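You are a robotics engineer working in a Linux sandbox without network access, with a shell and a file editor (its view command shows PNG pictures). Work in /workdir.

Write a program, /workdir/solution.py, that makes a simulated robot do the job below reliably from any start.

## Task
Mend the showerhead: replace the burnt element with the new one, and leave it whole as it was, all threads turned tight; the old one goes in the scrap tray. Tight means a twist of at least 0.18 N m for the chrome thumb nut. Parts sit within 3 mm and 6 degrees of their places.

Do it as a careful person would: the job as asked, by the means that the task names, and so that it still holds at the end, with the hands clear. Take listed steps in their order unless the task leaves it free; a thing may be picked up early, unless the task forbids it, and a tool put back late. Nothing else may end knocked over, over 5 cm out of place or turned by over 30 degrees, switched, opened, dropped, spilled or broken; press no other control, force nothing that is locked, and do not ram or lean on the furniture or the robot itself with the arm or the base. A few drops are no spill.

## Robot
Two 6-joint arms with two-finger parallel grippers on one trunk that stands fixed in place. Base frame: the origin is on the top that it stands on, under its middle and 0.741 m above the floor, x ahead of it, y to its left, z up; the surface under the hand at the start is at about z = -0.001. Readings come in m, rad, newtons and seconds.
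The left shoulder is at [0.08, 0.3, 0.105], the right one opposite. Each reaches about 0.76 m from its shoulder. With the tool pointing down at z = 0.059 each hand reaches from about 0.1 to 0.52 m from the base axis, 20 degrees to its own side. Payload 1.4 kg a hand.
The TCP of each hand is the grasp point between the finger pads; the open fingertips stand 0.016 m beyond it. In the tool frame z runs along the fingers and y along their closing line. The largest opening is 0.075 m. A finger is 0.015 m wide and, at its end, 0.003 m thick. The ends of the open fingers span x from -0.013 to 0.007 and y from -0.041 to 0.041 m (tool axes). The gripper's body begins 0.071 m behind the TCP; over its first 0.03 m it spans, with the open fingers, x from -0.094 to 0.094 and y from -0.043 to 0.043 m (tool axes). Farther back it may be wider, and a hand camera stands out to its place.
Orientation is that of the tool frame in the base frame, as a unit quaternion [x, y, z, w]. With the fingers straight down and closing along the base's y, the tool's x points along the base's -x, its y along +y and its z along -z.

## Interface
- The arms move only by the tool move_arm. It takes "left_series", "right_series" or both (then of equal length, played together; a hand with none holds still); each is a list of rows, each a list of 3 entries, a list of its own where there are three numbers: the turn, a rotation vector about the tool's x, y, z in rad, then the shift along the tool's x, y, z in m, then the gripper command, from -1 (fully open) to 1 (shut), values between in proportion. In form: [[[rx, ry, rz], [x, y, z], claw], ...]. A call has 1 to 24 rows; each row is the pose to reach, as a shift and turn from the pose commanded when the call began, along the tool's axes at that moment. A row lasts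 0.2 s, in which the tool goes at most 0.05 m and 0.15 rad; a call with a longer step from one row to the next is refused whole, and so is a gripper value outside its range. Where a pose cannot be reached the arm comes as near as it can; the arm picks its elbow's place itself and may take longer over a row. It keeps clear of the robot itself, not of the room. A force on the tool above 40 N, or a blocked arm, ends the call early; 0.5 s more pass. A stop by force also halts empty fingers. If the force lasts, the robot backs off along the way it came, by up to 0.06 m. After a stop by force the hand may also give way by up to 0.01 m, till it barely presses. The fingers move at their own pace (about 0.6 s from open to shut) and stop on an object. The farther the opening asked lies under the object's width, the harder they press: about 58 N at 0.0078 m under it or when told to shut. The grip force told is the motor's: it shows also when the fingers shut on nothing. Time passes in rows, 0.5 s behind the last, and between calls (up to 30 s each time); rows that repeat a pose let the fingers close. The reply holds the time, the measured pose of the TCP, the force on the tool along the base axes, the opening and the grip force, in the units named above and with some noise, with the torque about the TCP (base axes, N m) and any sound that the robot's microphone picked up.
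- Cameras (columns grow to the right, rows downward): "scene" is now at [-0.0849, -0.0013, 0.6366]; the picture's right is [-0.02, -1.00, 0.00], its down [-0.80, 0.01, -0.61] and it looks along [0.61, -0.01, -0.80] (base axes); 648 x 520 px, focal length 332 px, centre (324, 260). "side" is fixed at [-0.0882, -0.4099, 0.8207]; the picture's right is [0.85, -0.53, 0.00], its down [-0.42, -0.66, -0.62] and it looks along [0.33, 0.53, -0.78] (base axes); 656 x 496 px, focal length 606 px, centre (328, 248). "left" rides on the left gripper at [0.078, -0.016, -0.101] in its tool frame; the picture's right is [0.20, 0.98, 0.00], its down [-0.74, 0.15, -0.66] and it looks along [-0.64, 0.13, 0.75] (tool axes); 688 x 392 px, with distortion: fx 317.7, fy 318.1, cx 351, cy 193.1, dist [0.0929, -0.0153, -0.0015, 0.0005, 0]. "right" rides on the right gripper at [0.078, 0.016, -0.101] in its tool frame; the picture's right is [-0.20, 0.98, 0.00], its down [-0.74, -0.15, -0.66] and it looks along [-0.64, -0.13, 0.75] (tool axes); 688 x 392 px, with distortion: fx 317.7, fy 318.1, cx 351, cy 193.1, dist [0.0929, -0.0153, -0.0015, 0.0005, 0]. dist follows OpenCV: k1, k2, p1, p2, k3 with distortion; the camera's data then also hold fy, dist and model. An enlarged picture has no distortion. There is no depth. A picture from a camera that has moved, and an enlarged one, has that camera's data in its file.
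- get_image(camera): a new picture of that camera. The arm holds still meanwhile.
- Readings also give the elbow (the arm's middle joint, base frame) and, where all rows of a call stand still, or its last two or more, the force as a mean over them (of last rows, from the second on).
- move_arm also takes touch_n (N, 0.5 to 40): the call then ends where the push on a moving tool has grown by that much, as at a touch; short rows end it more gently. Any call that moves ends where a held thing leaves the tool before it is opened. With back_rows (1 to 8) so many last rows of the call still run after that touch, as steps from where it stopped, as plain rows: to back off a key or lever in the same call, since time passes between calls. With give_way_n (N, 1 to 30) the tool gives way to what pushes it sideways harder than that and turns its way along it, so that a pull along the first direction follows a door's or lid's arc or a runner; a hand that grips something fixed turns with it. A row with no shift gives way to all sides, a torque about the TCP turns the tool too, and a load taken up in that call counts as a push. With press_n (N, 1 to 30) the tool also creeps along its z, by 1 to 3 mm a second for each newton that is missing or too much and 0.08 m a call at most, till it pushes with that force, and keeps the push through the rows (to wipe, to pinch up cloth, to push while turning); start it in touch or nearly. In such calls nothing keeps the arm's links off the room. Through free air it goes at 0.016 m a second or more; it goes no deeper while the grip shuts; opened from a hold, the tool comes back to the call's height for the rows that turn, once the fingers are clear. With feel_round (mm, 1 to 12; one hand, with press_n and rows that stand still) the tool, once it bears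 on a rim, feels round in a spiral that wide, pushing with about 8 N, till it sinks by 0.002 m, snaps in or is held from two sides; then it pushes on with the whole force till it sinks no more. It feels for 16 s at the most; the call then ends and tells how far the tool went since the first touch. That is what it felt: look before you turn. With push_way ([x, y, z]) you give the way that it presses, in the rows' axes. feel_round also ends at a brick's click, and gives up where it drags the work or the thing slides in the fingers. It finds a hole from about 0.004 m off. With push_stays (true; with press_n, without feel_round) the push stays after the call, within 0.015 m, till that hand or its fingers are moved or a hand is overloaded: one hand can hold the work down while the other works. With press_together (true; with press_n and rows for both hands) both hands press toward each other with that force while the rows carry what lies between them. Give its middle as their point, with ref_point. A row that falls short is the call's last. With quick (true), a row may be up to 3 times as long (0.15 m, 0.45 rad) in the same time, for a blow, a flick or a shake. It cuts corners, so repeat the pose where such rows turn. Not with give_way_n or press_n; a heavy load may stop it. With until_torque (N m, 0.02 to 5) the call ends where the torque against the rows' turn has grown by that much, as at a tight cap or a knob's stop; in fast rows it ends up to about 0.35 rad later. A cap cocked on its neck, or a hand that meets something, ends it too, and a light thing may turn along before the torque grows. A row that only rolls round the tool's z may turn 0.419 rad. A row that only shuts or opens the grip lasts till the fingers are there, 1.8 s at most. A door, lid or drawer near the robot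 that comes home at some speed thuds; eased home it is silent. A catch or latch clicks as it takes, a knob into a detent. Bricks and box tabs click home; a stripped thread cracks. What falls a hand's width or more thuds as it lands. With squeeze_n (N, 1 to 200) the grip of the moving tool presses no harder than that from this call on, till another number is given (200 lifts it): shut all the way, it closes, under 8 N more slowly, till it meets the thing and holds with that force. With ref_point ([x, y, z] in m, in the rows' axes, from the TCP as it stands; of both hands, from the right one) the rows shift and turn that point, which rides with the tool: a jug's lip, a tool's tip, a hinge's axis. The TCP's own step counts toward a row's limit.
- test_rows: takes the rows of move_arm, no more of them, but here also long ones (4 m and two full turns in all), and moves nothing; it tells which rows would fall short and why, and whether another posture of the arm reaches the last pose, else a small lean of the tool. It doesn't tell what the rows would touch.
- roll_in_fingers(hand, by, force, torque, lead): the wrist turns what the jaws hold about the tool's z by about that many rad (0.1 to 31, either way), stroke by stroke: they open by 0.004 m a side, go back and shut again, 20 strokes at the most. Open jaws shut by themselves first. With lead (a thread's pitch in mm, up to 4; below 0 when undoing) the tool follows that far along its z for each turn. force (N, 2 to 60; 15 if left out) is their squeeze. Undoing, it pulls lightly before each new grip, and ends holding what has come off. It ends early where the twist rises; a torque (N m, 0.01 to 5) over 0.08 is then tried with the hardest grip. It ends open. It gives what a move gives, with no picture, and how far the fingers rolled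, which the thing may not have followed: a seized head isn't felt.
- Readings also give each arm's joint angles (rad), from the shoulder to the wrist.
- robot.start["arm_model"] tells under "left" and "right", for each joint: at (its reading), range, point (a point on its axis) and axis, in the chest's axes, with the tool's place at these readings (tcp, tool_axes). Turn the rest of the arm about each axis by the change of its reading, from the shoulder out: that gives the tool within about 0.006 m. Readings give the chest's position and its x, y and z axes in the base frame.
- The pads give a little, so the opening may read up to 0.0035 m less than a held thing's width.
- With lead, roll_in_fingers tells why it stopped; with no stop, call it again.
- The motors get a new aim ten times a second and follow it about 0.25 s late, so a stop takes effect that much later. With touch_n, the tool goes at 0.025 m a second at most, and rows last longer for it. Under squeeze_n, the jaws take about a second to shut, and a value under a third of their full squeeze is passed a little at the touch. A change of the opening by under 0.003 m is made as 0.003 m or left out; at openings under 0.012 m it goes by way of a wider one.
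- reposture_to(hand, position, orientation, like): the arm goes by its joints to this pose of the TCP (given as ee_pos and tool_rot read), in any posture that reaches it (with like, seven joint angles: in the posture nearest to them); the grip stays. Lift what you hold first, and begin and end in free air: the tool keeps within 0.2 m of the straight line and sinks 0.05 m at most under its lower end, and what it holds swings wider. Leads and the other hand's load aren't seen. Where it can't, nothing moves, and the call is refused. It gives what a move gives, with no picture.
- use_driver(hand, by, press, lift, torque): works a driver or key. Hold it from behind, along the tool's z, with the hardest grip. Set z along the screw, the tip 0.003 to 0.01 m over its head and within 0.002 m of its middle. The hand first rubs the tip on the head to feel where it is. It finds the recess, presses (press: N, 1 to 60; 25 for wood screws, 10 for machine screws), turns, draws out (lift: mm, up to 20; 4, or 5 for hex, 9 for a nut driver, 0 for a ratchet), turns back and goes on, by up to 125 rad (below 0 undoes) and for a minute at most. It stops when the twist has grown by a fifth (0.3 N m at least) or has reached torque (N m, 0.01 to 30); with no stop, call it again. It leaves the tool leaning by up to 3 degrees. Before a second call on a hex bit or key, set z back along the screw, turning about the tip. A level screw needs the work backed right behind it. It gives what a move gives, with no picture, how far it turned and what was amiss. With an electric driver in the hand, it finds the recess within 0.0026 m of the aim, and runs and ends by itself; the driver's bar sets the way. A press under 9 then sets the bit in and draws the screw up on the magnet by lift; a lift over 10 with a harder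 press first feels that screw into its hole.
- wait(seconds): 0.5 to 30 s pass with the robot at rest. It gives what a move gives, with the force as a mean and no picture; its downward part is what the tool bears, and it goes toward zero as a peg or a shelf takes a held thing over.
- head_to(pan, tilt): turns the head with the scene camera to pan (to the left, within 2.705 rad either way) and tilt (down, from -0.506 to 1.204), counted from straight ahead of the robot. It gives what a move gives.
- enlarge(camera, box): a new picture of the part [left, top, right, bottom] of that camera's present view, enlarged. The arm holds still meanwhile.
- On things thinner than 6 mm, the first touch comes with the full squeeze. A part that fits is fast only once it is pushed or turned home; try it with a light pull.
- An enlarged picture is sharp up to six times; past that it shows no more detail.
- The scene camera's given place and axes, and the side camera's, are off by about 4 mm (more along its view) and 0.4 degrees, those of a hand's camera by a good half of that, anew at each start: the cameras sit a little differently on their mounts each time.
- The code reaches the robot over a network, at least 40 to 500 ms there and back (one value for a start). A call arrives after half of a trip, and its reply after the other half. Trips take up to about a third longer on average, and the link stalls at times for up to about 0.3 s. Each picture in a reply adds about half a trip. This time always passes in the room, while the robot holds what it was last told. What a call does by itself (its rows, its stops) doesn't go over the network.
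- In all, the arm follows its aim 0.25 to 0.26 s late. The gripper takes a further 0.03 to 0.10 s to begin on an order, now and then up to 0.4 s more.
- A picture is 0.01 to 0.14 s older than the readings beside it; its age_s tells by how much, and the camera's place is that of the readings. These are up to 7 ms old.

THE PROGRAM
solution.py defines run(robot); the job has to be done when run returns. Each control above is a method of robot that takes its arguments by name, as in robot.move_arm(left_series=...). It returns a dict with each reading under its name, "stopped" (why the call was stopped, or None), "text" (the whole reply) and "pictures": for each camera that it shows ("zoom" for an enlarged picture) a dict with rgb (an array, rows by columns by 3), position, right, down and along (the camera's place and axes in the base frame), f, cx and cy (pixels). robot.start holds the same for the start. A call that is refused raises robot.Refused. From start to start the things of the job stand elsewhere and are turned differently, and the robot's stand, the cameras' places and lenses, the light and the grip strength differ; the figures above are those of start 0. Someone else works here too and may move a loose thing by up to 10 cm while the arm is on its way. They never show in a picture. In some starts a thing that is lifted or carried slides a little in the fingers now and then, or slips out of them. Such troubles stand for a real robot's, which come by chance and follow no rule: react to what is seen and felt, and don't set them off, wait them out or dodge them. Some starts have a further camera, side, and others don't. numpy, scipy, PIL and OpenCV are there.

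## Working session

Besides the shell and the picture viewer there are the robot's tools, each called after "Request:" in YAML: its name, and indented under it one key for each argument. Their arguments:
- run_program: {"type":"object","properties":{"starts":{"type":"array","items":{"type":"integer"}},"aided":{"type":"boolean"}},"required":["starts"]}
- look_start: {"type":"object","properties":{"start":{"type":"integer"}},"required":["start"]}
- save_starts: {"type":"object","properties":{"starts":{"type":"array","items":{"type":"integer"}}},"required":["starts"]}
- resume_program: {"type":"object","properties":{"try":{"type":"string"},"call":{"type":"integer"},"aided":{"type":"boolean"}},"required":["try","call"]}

Start 0 reads:
time: 0.0
left_ee_pos: [0.3992, 0.2914, 0.1155]
left_tool_rot: [-0.003, 1.0, -0.012, 0.0]
left_force: [-0.1, 0.8, 0.1]
left_torque: [0.02, 0.03, 0.01]
left_grip_width: 0.075
left_gripper_force: 0.0
left_joint angles: [0.012, 0.435, 0.0, 1.332, 1.375, 1.548, 0.019]
left_elbow: [0.191, 0.298, 0.3441]
right_ee_pos: [0.4005, -0.291, 0.1226]
right_tool_rot: [0.004, 1.0, 0.011, -0.002]
right_force: [0.2, 0.7, 0.9]
right_torque: [0.01, -0.02, -0.01]
right_grip_width: 0.075
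right_gripper_force: 0.1
right_joint angles: [0.012, 0.445, 0.0, 1.288, 1.41, 1.548, 0.021]
right_elbow: [0.1938, -0.2979, 0.3431]
chest position: [0.0001, 0.0, 0.1049]
chest axes: [[1.0, 0.0, 0.0], [0.0, 1.0, 0.0], [0.0, 0.0, 1.0]]
head pan, tilt: [-0.017, 0.92]
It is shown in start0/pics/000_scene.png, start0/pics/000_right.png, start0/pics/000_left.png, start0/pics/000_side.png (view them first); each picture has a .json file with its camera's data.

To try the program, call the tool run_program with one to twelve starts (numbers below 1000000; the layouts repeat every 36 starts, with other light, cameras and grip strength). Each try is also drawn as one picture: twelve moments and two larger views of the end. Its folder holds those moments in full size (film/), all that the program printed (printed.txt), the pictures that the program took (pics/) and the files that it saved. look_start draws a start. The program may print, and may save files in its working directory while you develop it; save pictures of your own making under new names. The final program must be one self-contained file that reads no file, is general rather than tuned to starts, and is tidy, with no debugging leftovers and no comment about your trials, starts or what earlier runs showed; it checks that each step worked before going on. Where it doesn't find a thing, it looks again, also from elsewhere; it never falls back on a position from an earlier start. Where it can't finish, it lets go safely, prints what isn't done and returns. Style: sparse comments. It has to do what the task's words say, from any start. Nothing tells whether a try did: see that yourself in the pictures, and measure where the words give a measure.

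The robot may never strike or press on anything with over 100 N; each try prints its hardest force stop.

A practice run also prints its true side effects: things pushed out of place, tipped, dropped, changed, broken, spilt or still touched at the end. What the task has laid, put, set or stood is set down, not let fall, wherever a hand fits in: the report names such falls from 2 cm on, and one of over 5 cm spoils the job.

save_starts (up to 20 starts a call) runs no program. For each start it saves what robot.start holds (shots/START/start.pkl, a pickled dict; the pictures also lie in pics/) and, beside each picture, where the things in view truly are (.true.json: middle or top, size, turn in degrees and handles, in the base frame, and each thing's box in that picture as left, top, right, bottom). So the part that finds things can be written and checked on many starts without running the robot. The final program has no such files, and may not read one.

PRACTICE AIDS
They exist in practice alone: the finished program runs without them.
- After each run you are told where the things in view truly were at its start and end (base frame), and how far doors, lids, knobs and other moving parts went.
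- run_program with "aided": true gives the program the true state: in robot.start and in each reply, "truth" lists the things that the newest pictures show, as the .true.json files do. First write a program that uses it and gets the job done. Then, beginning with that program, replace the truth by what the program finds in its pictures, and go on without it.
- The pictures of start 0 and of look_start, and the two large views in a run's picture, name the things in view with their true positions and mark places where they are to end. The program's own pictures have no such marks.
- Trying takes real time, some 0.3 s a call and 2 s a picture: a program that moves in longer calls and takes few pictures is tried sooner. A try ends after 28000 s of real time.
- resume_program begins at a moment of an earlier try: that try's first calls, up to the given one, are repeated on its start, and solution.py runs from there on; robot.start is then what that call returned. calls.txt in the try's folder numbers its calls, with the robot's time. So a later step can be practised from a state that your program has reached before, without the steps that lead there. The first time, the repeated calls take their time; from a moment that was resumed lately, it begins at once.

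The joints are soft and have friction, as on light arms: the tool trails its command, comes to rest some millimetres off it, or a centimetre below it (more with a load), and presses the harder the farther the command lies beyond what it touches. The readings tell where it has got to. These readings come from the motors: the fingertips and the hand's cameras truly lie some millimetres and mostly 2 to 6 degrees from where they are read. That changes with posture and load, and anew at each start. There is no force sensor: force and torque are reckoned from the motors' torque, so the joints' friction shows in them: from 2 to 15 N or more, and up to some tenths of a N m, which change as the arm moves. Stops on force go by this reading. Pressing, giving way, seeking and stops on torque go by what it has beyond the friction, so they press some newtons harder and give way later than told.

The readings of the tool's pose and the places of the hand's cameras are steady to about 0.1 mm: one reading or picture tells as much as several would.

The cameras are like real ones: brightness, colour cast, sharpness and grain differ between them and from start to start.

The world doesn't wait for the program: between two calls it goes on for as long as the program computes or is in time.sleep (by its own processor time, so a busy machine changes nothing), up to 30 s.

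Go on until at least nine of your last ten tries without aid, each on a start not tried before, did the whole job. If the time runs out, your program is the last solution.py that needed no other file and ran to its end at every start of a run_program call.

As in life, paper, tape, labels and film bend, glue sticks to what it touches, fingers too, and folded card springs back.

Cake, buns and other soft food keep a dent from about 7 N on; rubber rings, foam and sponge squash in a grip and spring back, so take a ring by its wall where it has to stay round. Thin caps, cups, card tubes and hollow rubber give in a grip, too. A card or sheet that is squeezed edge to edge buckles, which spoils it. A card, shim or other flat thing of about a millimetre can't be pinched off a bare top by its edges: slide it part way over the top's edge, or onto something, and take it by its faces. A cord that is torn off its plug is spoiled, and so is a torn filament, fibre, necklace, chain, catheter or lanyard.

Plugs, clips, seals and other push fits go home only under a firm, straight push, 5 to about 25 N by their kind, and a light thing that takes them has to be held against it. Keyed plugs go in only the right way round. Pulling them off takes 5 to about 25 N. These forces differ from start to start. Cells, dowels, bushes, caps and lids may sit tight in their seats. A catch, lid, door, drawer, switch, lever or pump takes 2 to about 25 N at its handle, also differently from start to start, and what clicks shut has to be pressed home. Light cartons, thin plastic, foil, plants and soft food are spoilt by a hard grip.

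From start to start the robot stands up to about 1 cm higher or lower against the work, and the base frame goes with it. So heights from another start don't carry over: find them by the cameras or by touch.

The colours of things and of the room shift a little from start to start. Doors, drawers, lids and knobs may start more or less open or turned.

```bash
cd /workdir && ls -laR . | head -50 && cat start0/pics/*.json; nproc; free -g; python3 -c "import cv2, scipy, numpy; print(cv2.__version__, scipy.__version__, numpy.__version__)"; pip list 2>/dev/null
```

```text
.:
total 16
drwxr-xr-x  4 agent agent 4096 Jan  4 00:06 .
drwxr-xr-x 22 root  root  4096 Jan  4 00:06 ..
drwxr-xr-x  2 agent agent 4096 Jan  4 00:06 pics
drwxr-xr-x  3 agent agent 4096 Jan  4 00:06 start0

./pics:
total 8
drwxr-xr-x 2 agent agent 4096 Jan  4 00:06 .
drwxr-xr-x 4 agent agent 4096 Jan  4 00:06 ..

./start0:
total 12
drwxr-xr-x 3 agent agent 4096 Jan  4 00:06 .
drwxr-xr-x 4 agent agent 4096 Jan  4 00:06 ..
drwxr-xr-x 2 agent agent 4096 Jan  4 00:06 pics

./start0/pics:
total 1784
drwxr-xr-x 2 agent agent   4096 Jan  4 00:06 .
drwxr-xr-x 3 agent agent   4096 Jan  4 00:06 ..
-rw-r--r-- 1 agent agent    277 Jan  1  1970 000_left.json
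-rw-r--r-- 1 agent agent 356940 Jan  1  1970 000_left.png
-rw-r--r-- 1 agent agent    278 Jan  1  1970 000_right.json
-rw-r--r-- 1 agent agent 359387 Jan  1  1970 000_right.png
-rw-r--r-- 1 agent agent    200 Jan  1  1970 000_scene.json
-rw-r--r-- 1 agent agent 568455 Jan  1  1970 000_scene.png
-rw-r--r-- 1 agent agent    200 Jan  1  1970 000_side.json
-rw-r--r-- 1 agent agent 509496 Jan  1  1970 000_side.png
{"position": [0.3209, 0.2779, 0.2165], "right": [-0.2091, 0.9776, -0.022], "down": [0.7373, 0.1723, 0.6533], "along": [0.6424, 0.1204, -0.7569], "f": 317.7, "cx": 351.0, "cy": 193.1, "fy": 318.1, "dist": [0.0929, -0.0153, -0.0015, 0.0005, 0], "model": "radial", "age_s": 0.045}{"position": [0.3228, -0.2759, 0.2236], "right": [0.2119, 0.9771, 0.0221], "down": [0.739, -0.1751, 0.6504], "along": [0.6395, -0.1215, -0.7592], "f": 317.7, "cx": 351.0, "cy": 193.1, "fy": 318.1, "dist": [0.0929, -0.0153, -0.0015, 0.0005, 0], "model": "radial", "age_s": 0.024}{"position": [-0.0849, -0.0013, 0.6366], "right": [-0.0173, -0.9999, 0.0], "down": [-0.7953, 0.0137, -0.606], "along": [0.6059, -0.0105, -0.7955], "f": 331.5, "cx": 324.0, "cy": 260.0, "age_s": 0.047}{"position": [-0.0882, -0.4099, 0.8207], "right": [0.8453, -0.5343, 0.0], "down": [-0.4174, -0.6603, -0.6243], "along": [0.3336, 0.5277, -0.7812], "f": 606.1, "cx": 328.0, "cy": 248.0, "age_s": 0.087}2
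               total        used        free      shared  buff/cache   available
Mem:               3           0           3           0           0           3
Swap:              0           0           0
4.12.0 1.16.1 2.3.5
```

View /workdir/start0/pics/000_scene.png

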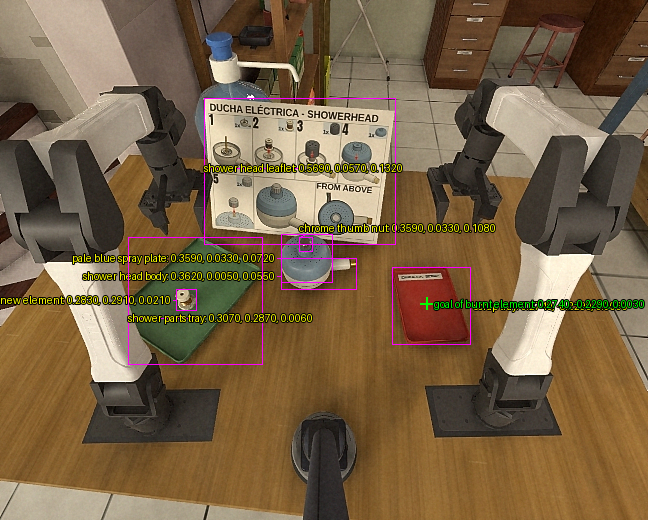

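View /workdir/start0/pics/000_right.png

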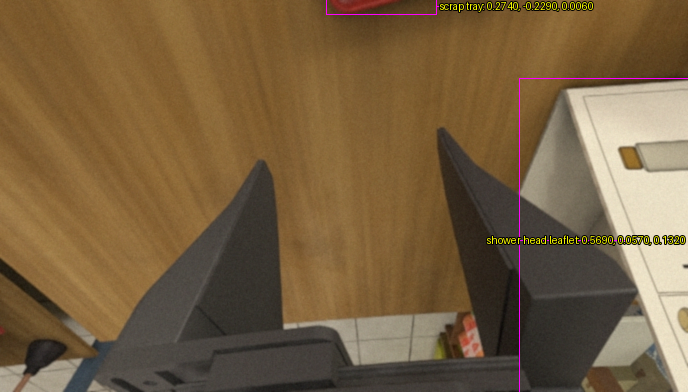

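View /workdir/start0/pics/000_left.png

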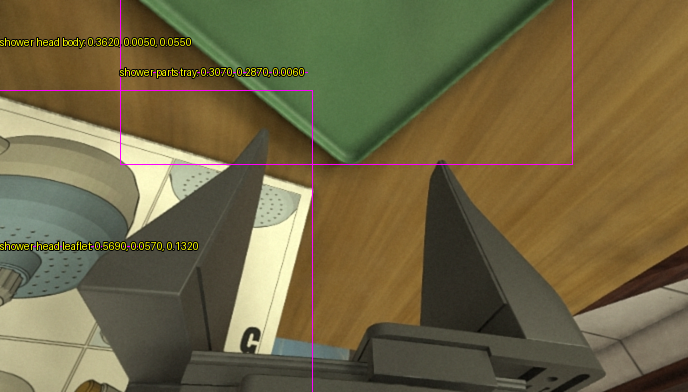

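View /workdir/start0/pics/000_side.png

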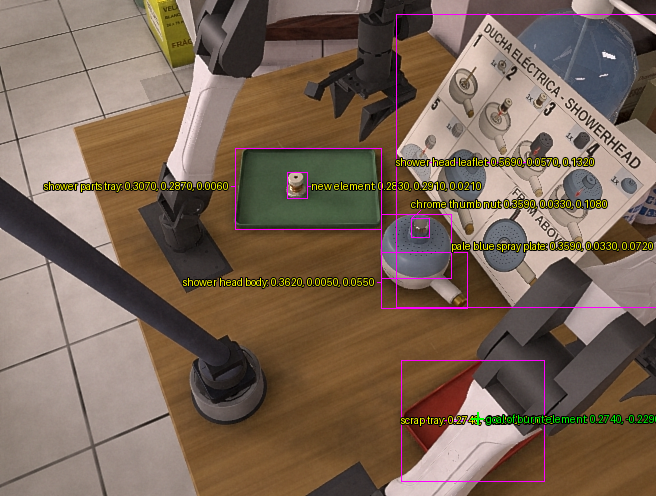

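Request:
save_starts:
  starts: [0,1,2,3,4,5,6,7,8,9,10,11,12,13,14,15,16,17]

```text
shots/0: start.pkl, pics/000_scene.true.json, pics/000_right.true.json, pics/000_left.true.json, pics/000_side.true.json
shots/1: start.pkl, pics/000_scene.true.json, pics/000_right.true.json, pics/000_left.true.json, pics/000_side.true.json
shots/2: start.pkl, pics/000_scene.true.json, pics/000_right.true.json, pics/000_left.true.json, pics/000_side.true.json
shots/3: start.pkl, pics/000_scene.true.json, pics/000_right.true.json, pics/000_left.true.json, pics/000_side.true.json
shots/4: start.pkl, pics/000_scene.true.json, pics/000_right.true.json, pics/000_left.true.json, pics/000_side.true.json
shots/5: start.pkl, pics/000_scene.true.json, pics/000_right.true.json, pics/000_left.true.json, pics/000_side.true.json
shots/6: start.pkl, pics/000_scene.true.json, pics/000_right.true.json, pics/000_left.true.json, pics/000_side.true.json
shots/7: start.pkl, pics/000_scene.true.json, pics/000_right.true.json, pics/000_left.true.json, pics/000_side.true.json
shots/8: start.pkl, pics/000_scene.true.json, pics/000_right.true.json, pics/000_left.true.json, pics/000_side.true.json
shots/9: start.pkl, pics/000_scene.true.json, pics/000_right.true.json, pics/000_left.true.json, pics/000_side.true.json
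shots/10: start.pkl, pics/000_scene.true.json, pics/000_right.true.json, pics/000_left.true.json, pics/000_side.true.json
shots/11: start.pkl, pics/000_scene.true.json, pics/000_right.true.json, pics/000_left.true.json, pics/000_side.true.json
shots/12: start.pkl, pics/000_scene.true.json, pics/000_right.true.json, pics/000_left.true.json, pics/000_side.true.json
shots/13: start.pkl, pics/000_scene.true.json, pics/000_right.true.json, pics/000_left.true.json, pics/000_side.true.json
shots/14: start.pkl, pics/000_scene.true.json, pics/000_right.true.json, pics/000_left.true.json, pics/000_side.true.json
shots/15: start.pkl, pics/000_scene.true.json, pics/000_right.true.json, pics/000_left.true.json, pics/000_side.true.json
shots/16: start.pkl, pics/000_scene.true.json, pics/000_right.true.json, pics/000_left.true.json, pics/000_side.true.json
shots/17: start.pkl, pics/000_scene.true.json, pics/000_right.true.json, pics/000_left.true.json, pics/000_side.true.json
```

```bash
cd /workdir && cat > solution.py <<'E'
import numpy as np
from PIL import Image
def run(robot):
    s = robot.start
    for k,v in s.items():
        if k!='pictures': print(k, v)
    for i,box in enumerate([[200,95,400,250],[205,110,300,180],[295,110,395,180],[205,175,300,245],[295,175,395,245],[270,220,370,300],[160,275,210,320]]):
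        r = robot.enlarge(camera='scene', box=box)
        print({k:(v if k!='rgb' else v.shape) for k,v in r['pictures']['zoom'].items()})
    print(r)
E
```

```text
(no output)
```

Request:
run_program:
  starts: [0]
  aided: true

```text
start 0: the program ran to its end; ended at 1 s after 7 calls; force stops 0; side effects: none; picture: runs/002_start0/film.png
truly, at the start (base frame, m): shower head body middle [0.362, 0.005, 0.055], turned -84.0 degrees; pale blue spray plate middle [0.359, 0.033, 0.072], turned -84.0 degrees; new element middle [0.283, 0.291, 0.021], turned -150.0 degrees; chrome thumb nut middle [0.359, 0.033, 0.108], turned -84.0 degrees; scrap tray inside top [0.274, -0.229, 0.003], turned -88.0 degrees; shower parts tray middle [0.307, 0.287, 0.006], turned -122.0 degrees; scrap tray middle [0.274, -0.229, 0.006], turned -88.0 degrees; shower head leaflet middle [0.569, 0.057, 0.132], turned -98.0 degrees
truly, at the end (base frame, m): shower head body middle [0.362, 0.005, 0.055], turned -84.0 degrees; pale blue spray plate middle [0.359, 0.033, 0.072], turned -84.0 degrees; new element middle [0.283, 0.291, 0.021], turned -150.0 degrees; chrome thumb nut middle [0.359, 0.033, 0.108], turned -84.0 degrees; scrap tray inside top [0.274, -0.229, 0.003], turned -88.0 degrees; shower parts tray middle [0.307, 0.287, 0.006], turned -122.0 degrees; scrap tray middle [0.274, -0.229, 0.006], turned -88.0 degrees; shower head leaflet middle [0.569, 0.057, 0.132], turned -98.0 degrees
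; it has an f, cx and cy of its own': '', 'truth': [{'name': 'shower head body', 'centre': [0.362, 0.005, 0.055], 'size': [0.168, 0.112, 0.111], 'yaw': -84.0, 'tilt': 0, 'foot_top_z': [-0.001, 0.11]}, {'name': 'pale blue spray plate', 'centre': [0.359, 0.033, 0.072], 'size': [0.112, 0.112, 0.054], 'yaw': -84.0, 'tilt': 0, 'foot_top_z': [0.045, 0.099]}, {'name': 'new element', 'centre': [0.283, 0.291, 0.021], 'size': [0.037, 0.035, 0.036], 'yaw': -150.0, 'tilt': 0, 'foot_top_z': [0.003, 0.039]}, {'name': 'chrome thumb nut', 'centre': [0.359, 0.033, 0.108], 'size': [0.026, 0.026, 0.018], 'yaw': -84.0, 'tilt': 0, 'foot_top_z': [0.099, 0.117]}, {'name': 'scrap tray inside', 'top': [0.274, -0.229, 0.003], 'size': [0.12, 0.17], 'yaw': -88.0}, {'name': 'shower parts tray', 'centre': [0.307, 0.287, 0.006], 'size': [0.2, 0.26, 0.013], 'yaw': -122.0, 'tilt': 0, 'foot_top_z': [-0.001, 0.012]}, {'name': 'scrap tray', 'centre': [0.274, -0.229, 0.006], 'size': [0.13, 0.18, 0.013], 'yaw': -88.0, 'tilt': 0, 'foot_top_z': [-0.001, 0.012]}, {'name': 'shower head leaflet', 'centre': [0.569, 0.057, 0.132], 'size': [0.42, 0.193, 0.265], 'yaw': -98.0, 'tilt': 0, 'foot_top_z': [-0.001, 0.265]}], 'pictures': {'zoom': {'position': array([-0.0849, -0.0013,  0.6366]), 'right': array([-0.0173, -0.9999,  0.    ]), 'down': array([-0.7953,  0.0137, -0.606 ]), 'along': array([ 0.6059, -0.0105, -0.7955]), 'f': 3830.3, 'cx': 1930.2, 'cy': -173.3, 'age_s': 0.022, 'rgb': array([[[ 45,  62,  34],
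        [ 42,  58,  35],
        [ 39,  56,  31],
        ...,
        [ 73,  99,  62],
        [ 77, 102,  65],
        [ 78, 102,  65]],

       [[ 47,  61,  36],
        [ 42,  57,  34],
        [ 41,  56,  32],
        ...,
        [ 74,  98,  62],
        [ 75,  97,  61],
        [ 70,  92,  59]],

       [[ 50,  64,  41],
        [ 41,  55,  34],
        [ 42,  52,  32],
        ...,
        [ 77,  98,  62],
        [ 77,  98,  61],
        [ 73,  97,  60]],

       ...,

       [[ 65,  84,  51],
        [ 62,  82,  51],
        [ 63,  85,  54],
        ...,
        [ 72,  93,  57],
        [ 69,  93,  57],
        [ 72,  96,  60]],

       [[ 65,  80,  51],
        [ 63,  82,  53],
        [ 64,  84,  54],
        ...,
        [ 69,  93,  58],
        [ 70,  95,  60],
        [ 72,  97,  62]],

       [[ 64,  82,  50],
        [ 67,  86,  54],
        [ 68,  87,  54],
        ...,
        [ 69,  94,  59],
        [ 75,  99,  65],
        [ 75, 100,  65]]], shape=(520, 648, 3), dtype=uint8)}}}
```

```bash
cd /workdir && ls -R runs | head -50; head -c 9000 runs/002_start0/printed.txt; cat runs/002_start0/calls.txt
```

```text
runs:
002_start0

runs/002_start0:
calls.txt
film
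film.png
pics
printed.txt
solution.py

runs/002_start0/film:
00_0s.png
01_0s.png
02_0s.png
03_0s.png
04_0s.png
05_0s.png
06_1s.png
07_1s.png
08_1s.png
09_1s.png
10_1s.png
11_1s.png

runs/002_start0/pics:
000_left.json
000_left.png
000_right.json
000_right.png
000_scene.json
000_scene.png
000_side.json
000_side.png
001_zoom.json
001_zoom.png
002_zoom.json
002_zoom.png
003_zoom.json
003_zoom.png
004_zoom.json
004_zoom.png
005_zoom.json
005_zoom.png
006_zoom.json
006_zoom.png
007_zoom.json
007_zoom.png
stopped None
text time: 0.0
left_ee_pos: [0.3992, 0.2914, 0.1155]
left_tool_rot: [-0.003, 1.0, -0.012, 0.0]
left_force: [-0.1, 0.8, 0.1]
left_torque: [0.02, 0.03, 0.01]
left_grip_width: 0.075
left_gripper_force: 0.0
left_joint angles: [0.012, 0.435, 0.0, 1.332, 1.375, 1.548, 0.019]
left_elbow: [0.191, 0.298, 0.3441]
right_ee_pos: [0.4005, -0.291, 0.1226]
right_tool_rot: [0.004, 1.0, 0.011, -0.002]
right_force: [0.2, 0.7, 0.9]
right_torque: [0.01, -0.02, -0.01]
right_grip_width: 0.075
right_gripper_force: 0.1
right_joint angles: [0.012, 0.445, 0.0, 1.288, 1.41, 1.548, 0.021]
right_elbow: [0.1938, -0.2979, 0.3431]
chest position: [0.0001, 0.0, 0.1049]
chest axes: [[1.0, 0.0, 0.0], [0.0, 1.0, 0.0], [0.0, 0.0, 1.0]]
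head pan, tilt: [-0.017, 0.92]
time 0.0
left_ee_pos [0.3992, 0.2914, 0.1155]
left_tool_rot [-0.003, 1.0, -0.012, 0.0]
left_force [-0.1, 0.8, 0.1]
left_torque [0.02, 0.03, 0.01]
left_grip_width 0.075
left_gripper_force 0.0
left_joint angles [0.012, 0.435, 0.0, 1.332, 1.375, 1.548, 0.019]
left_elbow [0.191, 0.298, 0.3441]
right_ee_pos [0.4005, -0.291, 0.1226]
right_tool_rot [0.004, 1.0, 0.011, -0.002]
right_force [0.2, 0.7, 0.9]
right_torque [0.01, -0.02, -0.01]
right_grip_width 0.075
right_gripper_force 0.1
right_joint angles [0.012, 0.445, 0.0, 1.288, 1.41, 1.548, 0.021]
right_elbow [0.1938, -0.2979, 0.3431]
chest position [0.0001, 0.0, 0.1049]
chest axes [[1.0, 0.0, 0.0], [0.0, 1.0, 0.0], [0.0, 0.0, 1.0]]
head pan, tilt [-0.017, 0.92]
truth [{'name': 'shower head body', 'centre': [0.362, 0.005, 0.055], 'size': [0.168, 0.112, 0.111], 'yaw': -84.0, 'tilt': 0, 'foot_top_z': [-0.001, 0.11]}, {'name': 'pale blue spray plate', 'centre': [0.359, 0.033, 0.072], 'size': [0.112, 0.112, 0.054], 'yaw': -84.0, 'tilt': 0, 'foot_top_z': [0.045, 0.099]}, {'name': 'new element', 'centre': [0.283, 0.291, 0.021], 'size': [0.037, 0.035, 0.036], 'yaw': -150.0, 'tilt': 0, 'foot_top_z': [0.003, 0.039]}, {'name': 'chrome thumb nut', 'centre': [0.359, 0.033, 0.108], 'size': [0.026, 0.026, 0.018], 'yaw': -84.0, 'tilt': 0, 'foot_top_z': [0.099, 0.117]}, {'name': 'scrap tray inside', 'top': [0.274, -0.229, 0.003], 'size': [0.12, 0.17], 'yaw': -88.0}, {'name': 'shower parts tray', 'centre': [0.307, 0.287, 0.006], 'size': [0.2, 0.26, 0.013], 'yaw': -122.0, 'tilt': 0, 'foot_top_z': [-0.001, 0.012]}, {'name': 'scrap tray', 'centre': [0.274, -0.229, 0.006], 'size': [0.13, 0.18, 0.013], 'yaw': -88.0, 'tilt': 0, 'foot_top_z': [-0.001, 0.012]}, {'name': 'shower head leaflet', 'centre': [0.569, 0.057, 0.132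], 'size': [0.42, 0.193, 0.265], 'yaw': -98.0, 'tilt': 0, 'foot_top_z': [-0.001, 0.265]}]
arm_model {'left': {'at': [0.01169, 0.43476, 0.00017, 1.33116, 1.3748, 1.54793, 0.0185], 'range': [[-2.58309, 3.01942], [-1.53589, 2.05949], [0.0, 0.0], [0.03491, 3.05433], [-1.53589, 1.53589], [0.03491, 3.10669], [-2.05949, 2.05949]], 'point': [[0.06, 0.3, -0.0409], [0.08, 0.2997, 0.0], [0.08, 0.2997, 0.0], [0.1912, 0.2984, 0.2395], [0.4432, 0.2955, 0.2508], [0.4827, 0.2951, 0.1768], [0.4432, 0.2947, 0.1415]], 'axis': [[0.0, 0.0, -1.0], [0.0117, 0.9999, 0.0], [0.0, 0.0, 0.0], [0.0117, 0.9999, 0.0], [0.0117, 0.9999, 0.0], [0.9999, -0.0117, 0.0007], [-0.0005, 0.0229, 0.9997]], 'slides': [False, False, False, False, False, False, False], 'tcp': [0.3993, 0.2914, 0.0105], 'tool_axes': [[-1.0, -0.0068, -0.0003], [-0.0068, 0.9997, -0.0229], [0.0005, -0.0229, -0.9997]]}, 'right': {'at': [0.01257, 0.44541, 0.0, 1.28788, 1.41092, 1.54828, 0.02077], 'range': [[-2.58309, 3.01942], [-1.53589, 2.05949], [0.0, 0.0], [0.03491, 3.05433], [-1.53589, 1.53589], [0.03491, 3.10669], [-2.05949, 2.05949]], 'point': [[0.06, -0.3, -0.0409], [0.08, -0.2997, 0.0], [0.08, -0.2997, 0.0], [0.1937, -0.2983, 0.2383], [0.4452, -0.2951, 0.2579], [0.4845, -0.2947, 0.1837], [0.4449, -0.2944, 0.1486]], 'axis': [[0.0, 0.0, 1.0], [-0.0125, 0.9999, 0.0], [0.0, 0.0, 0.0], [-0.0125, 0.9999, 0.0], [-0.0125, 0.9999, 0.0], [-0.9999, -0.0125, 0.0026], [-0.0029, 0.0225, -0.9997]], 'slides': [False, False, False, False, False, False, False], 'tcp': [0.4005, -0.2911, 0.0177], 'tool_axes': [[-1.0, 0.0082, 0.0031], [0.0083, 0.9997, 0.0225], [-0.0029, 0.0225, -0.9997]]}}
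{'position': array([-0.0849, -0.0013,  0.6366]), 'right': array([-0.0173, -0.9999,  0.    ]), 'down': array([-0.7953,  0.0137, -0.606 ]), 'along': array([ 0.6059, -0.0105, -0.7955]), 'f': 1074.0, 'cx': 401.8, 'cy': 543.5, 'age_s': 0.033, 'rgb': (520, 648, 3)}
{'position': array([-0.0849, -0.0013,  0.6366]), 'right': array([-0.0173, -0.9999,  0.    ]), 'down': array([-0.7953,  0.0137, -0.606 ]), 'along': array([ 0.6059, -0.0105, -0.7955]), 'f': 2261.0, 'cx': 811.7, 'cy': 1044.4, 'age_s': 0.02, 'rgb': (520, 648, 3)}
{'position': array([-0.0849, -0.0013,  0.6366]), 'right': array([-0.0173, -0.9999,  0.    ]), 'down': array([-0.7953,  0.0137, -0.606 ]), 'along': array([ 0.6059, -0.0105, -0.7955]), 'f': 2147.9, 'cx': 187.9, 'cy': 1005.2, 'age_s': 0.033, 'rgb': (520, 648, 3)}
{'position': array([-0.0849, -0.0013,  0.6366]), 'right': array([-0.0173, -0.9999,  0.    ]), 'down': array([-0.7953,  0.0137, -0.606 ]), 'along': array([ 0.6059, -0.0105, -0.7955]), 'f': 2261.0, 'cx': 811.7, 'cy': 601.1, 'age_s': 0.023, 'rgb': (520, 648, 3)}
{'position': array([-0.0849, -0.0013,  0.6366]), 'right': array([-0.0173, -0.9999,  0.    ]), 'down': array([-0.7953,  0.0137, -0.606 ]), 'along': array([ 0.6059, -0.0105, -0.7955]), 'f': 2147.9, 'cx': 187.9, 'cy': 584.0, 'age_s': 0.033, 'rgb': (520, 648, 3)}
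{'position': array([-0.0849, -0.0013,  0.6366]), 'right': array([-0.0173, -0.9999,  0.    ]), 'down': array([-0.7953,  0.0137, -0.606 ]), 'along': array([ 0.6059, -0.0105, -0.7955]), 'f': 2147.9, 'cx': 349.9, 'cy': 260.0, 'age_s': 0.046, 'rgb': (520, 648, 3)}
{'position': array([-0.0849, -0.0013,  0.6366]), 'right': array([-0.0173, -0.9999,  0.    ]), 'down': array([-0.7953,  0.0137, -0.606 ]), 'along': array([ 0.6059, -0.0105, -0.7955]), 'f': 3830.3, 'cx': 1930.2, 'cy': -173.3, 'age_s': 0.022, 'rgb': (520, 648, 3)}
{'stopped': None, 'text': '11.55 times; it has an f, cx and cy of its own', '11.55 times; it has an f, cx and cy of its own': '', 'truth': [{'name': 'shower head body', 'centre': [0.362, 0.005, 0.055], 'size': [0.168, 0.112, 0.111], 'yaw': -84.0, 'tilt': 0, 'foot_top_z': [-0.001, 0.11]}, {'name': 'pale blue spray plate', 'centre': [0.359, 0.033, 0.072], 'size': [0.112, 0.112, 0.054], 'yaw': -84.0, 'tilt': 0, 'foot_top_z': [0.045, 0.099]}, {'name': 'new element', 'centre': [0.283, 0.291, 0.021], 'size': [0.037, 0.035, 0.036], 'yaw': -150.0, 'tilt': 0, 'foot_top_z': [0.003, 0.039]}, {'name': 'chrome thumb nut', 'centre': [0.359, 0.033, 0.108], 'size': [0.026, 0.026, 0.018], 'yaw': -84.0, 'tilt': 0, 'foot_top_z': [0.099, 0.117]}, {'name': 'scrap tray inside', 'top': [0.274, -0.229, 0.003], 'size': [0.12, 0.17], 'yaw': -88.0}, {'name': 'shower parts tray', 'centre': [0.307, 0.287, 0.006], 'size': [0.2, 0.26, 0.013], 'yaw': -122.0, 'tilt': 0, 'foot_top_z': [-0.001, 0.012]}, {'name': 'scrap tray', 'centre': [0.274, -0.229, 0.006], 'size': [0.13, 0.18, 0.013], 'yaw': -88.0, 'tilt': 0, 'foot_top_z': [-0.001, 0.012]}, {'name': 'shower head leaflet', 'centre': [0.569, 0.057, 0.132], 'size': [0.42, 0.193, 0.265], 'yaw': -98.0, 'tilt': 0, 'foot_top_z': [-0.001, 0.265]}],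 'pictures': {'zoom': {'position': array([-0.0849, -0.0013,  0.6366]), 'right': array([-0.0173, -0.9999,  0.    ]), 'down': array([-0.7953,  0.0137, -0.606 ]), 'along': array([ 0.6059, -0.0105, -0.7955]), 'f': 3830.3, 'cx': 1930.2, 'cy': -173.3, 'age_s': 0.022, 'rgb': array([[[ 45,  62,  34],
        [ 42,  58,  35],
        [ 39,  56,  31],
        ...,
        [ 73,  99,  62],
        [ 77, 102,  65],
        [ 78, 102,  65]],

       [[ 47,  61,  36],
        [ 42,  57,  34],
        [ 41,  56,  32],
        ...,
        [ 74,  98,  62],
        [ 75,  97,  61],
        [ 70,  92,  59]],

       [[ 50,  64,  41],
        [ 41,  55,  34],
        [ 42,  52,  32],
        ...,
        [ 77,  98,  62],
        [ 77,  98,  61],
        [ 73,  97,  60]],

       ...,

       [[ 65,  84,  51],
        [ 62,  82,  51],
        [ 63,  85,  54],
        ...,
        [ 72,  93,  57],
        [ 69,  93,  57],
        [ 72,  96,  60]],

       [[ 65,  80,  51],
        [ 63,  82,  53],
        [ 64,  84,  54],
        ...,
        [ 69,  93,  58],
        [ 70,  95,  60],
        [ 72,  97,  62]],

       [[ 64,  82,  50],
        [ 67,  86,  54],
        [ 68,  87,  54],
        ...,
        [ 69,  94,  59],
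        [ 75,  99,  65],
        [ 75, 100,  65]]], shape=(520, 648, 3), dtype=uint8)}}}
1 0.1 s enlarge
2 0.3 s enlarge
3 0.5 s enlarge
4 0.7 s enlarge
5 0.9 s enlarge
6 1.1 s enlarge
7 1.3 s enlarge
```

```bash
cd /workdir && mkdir -p tmp && cat > mont.py <<'E'
import sys, numpy as np
from PIL import Image, ImageDraw
def mont(files, out, cols=2, scale=1.0):
    ims=[Image.open(f).convert('RGB') for f in files]
    ims=[i.resize((int(i.width*scale),int(i.height*scale)), Image.LANCZOS) for i in ims]
    w=max(i.width for i in ims);h=max(i.height for i in ims)
    rows=(len(ims)+cols-1)//cols
    M=Image.new('RGB',(w*cols,h*rows))
    for k,i in enumerate(ims):
        M.paste(i,((k%cols)*w,(k//cols)*h))
        ImageDraw.Draw(M).text(((k%cols)*w+2,(k//cols)*h+2),'/'.join(files[k].split('/')[-3:]).replace('pics/','').replace('.png',''),fill=(255,255,0))
    M.save(out)
if __name__=='__main__':
    mont(sys.argv[4:],sys.argv[1],int(sys.argv[2]),float(sys.argv[3]))
E
python3 mont.py tmp/a.png 2 1 runs/002_start0/pics/00[2-7]_zoom.png; python3 mont.py tmp/b.png 4 0.7 shots/{1,2,3,4,5,6,7,8,9,10,11,12}/pics/000_scene.png
```

```text
(no output)
```

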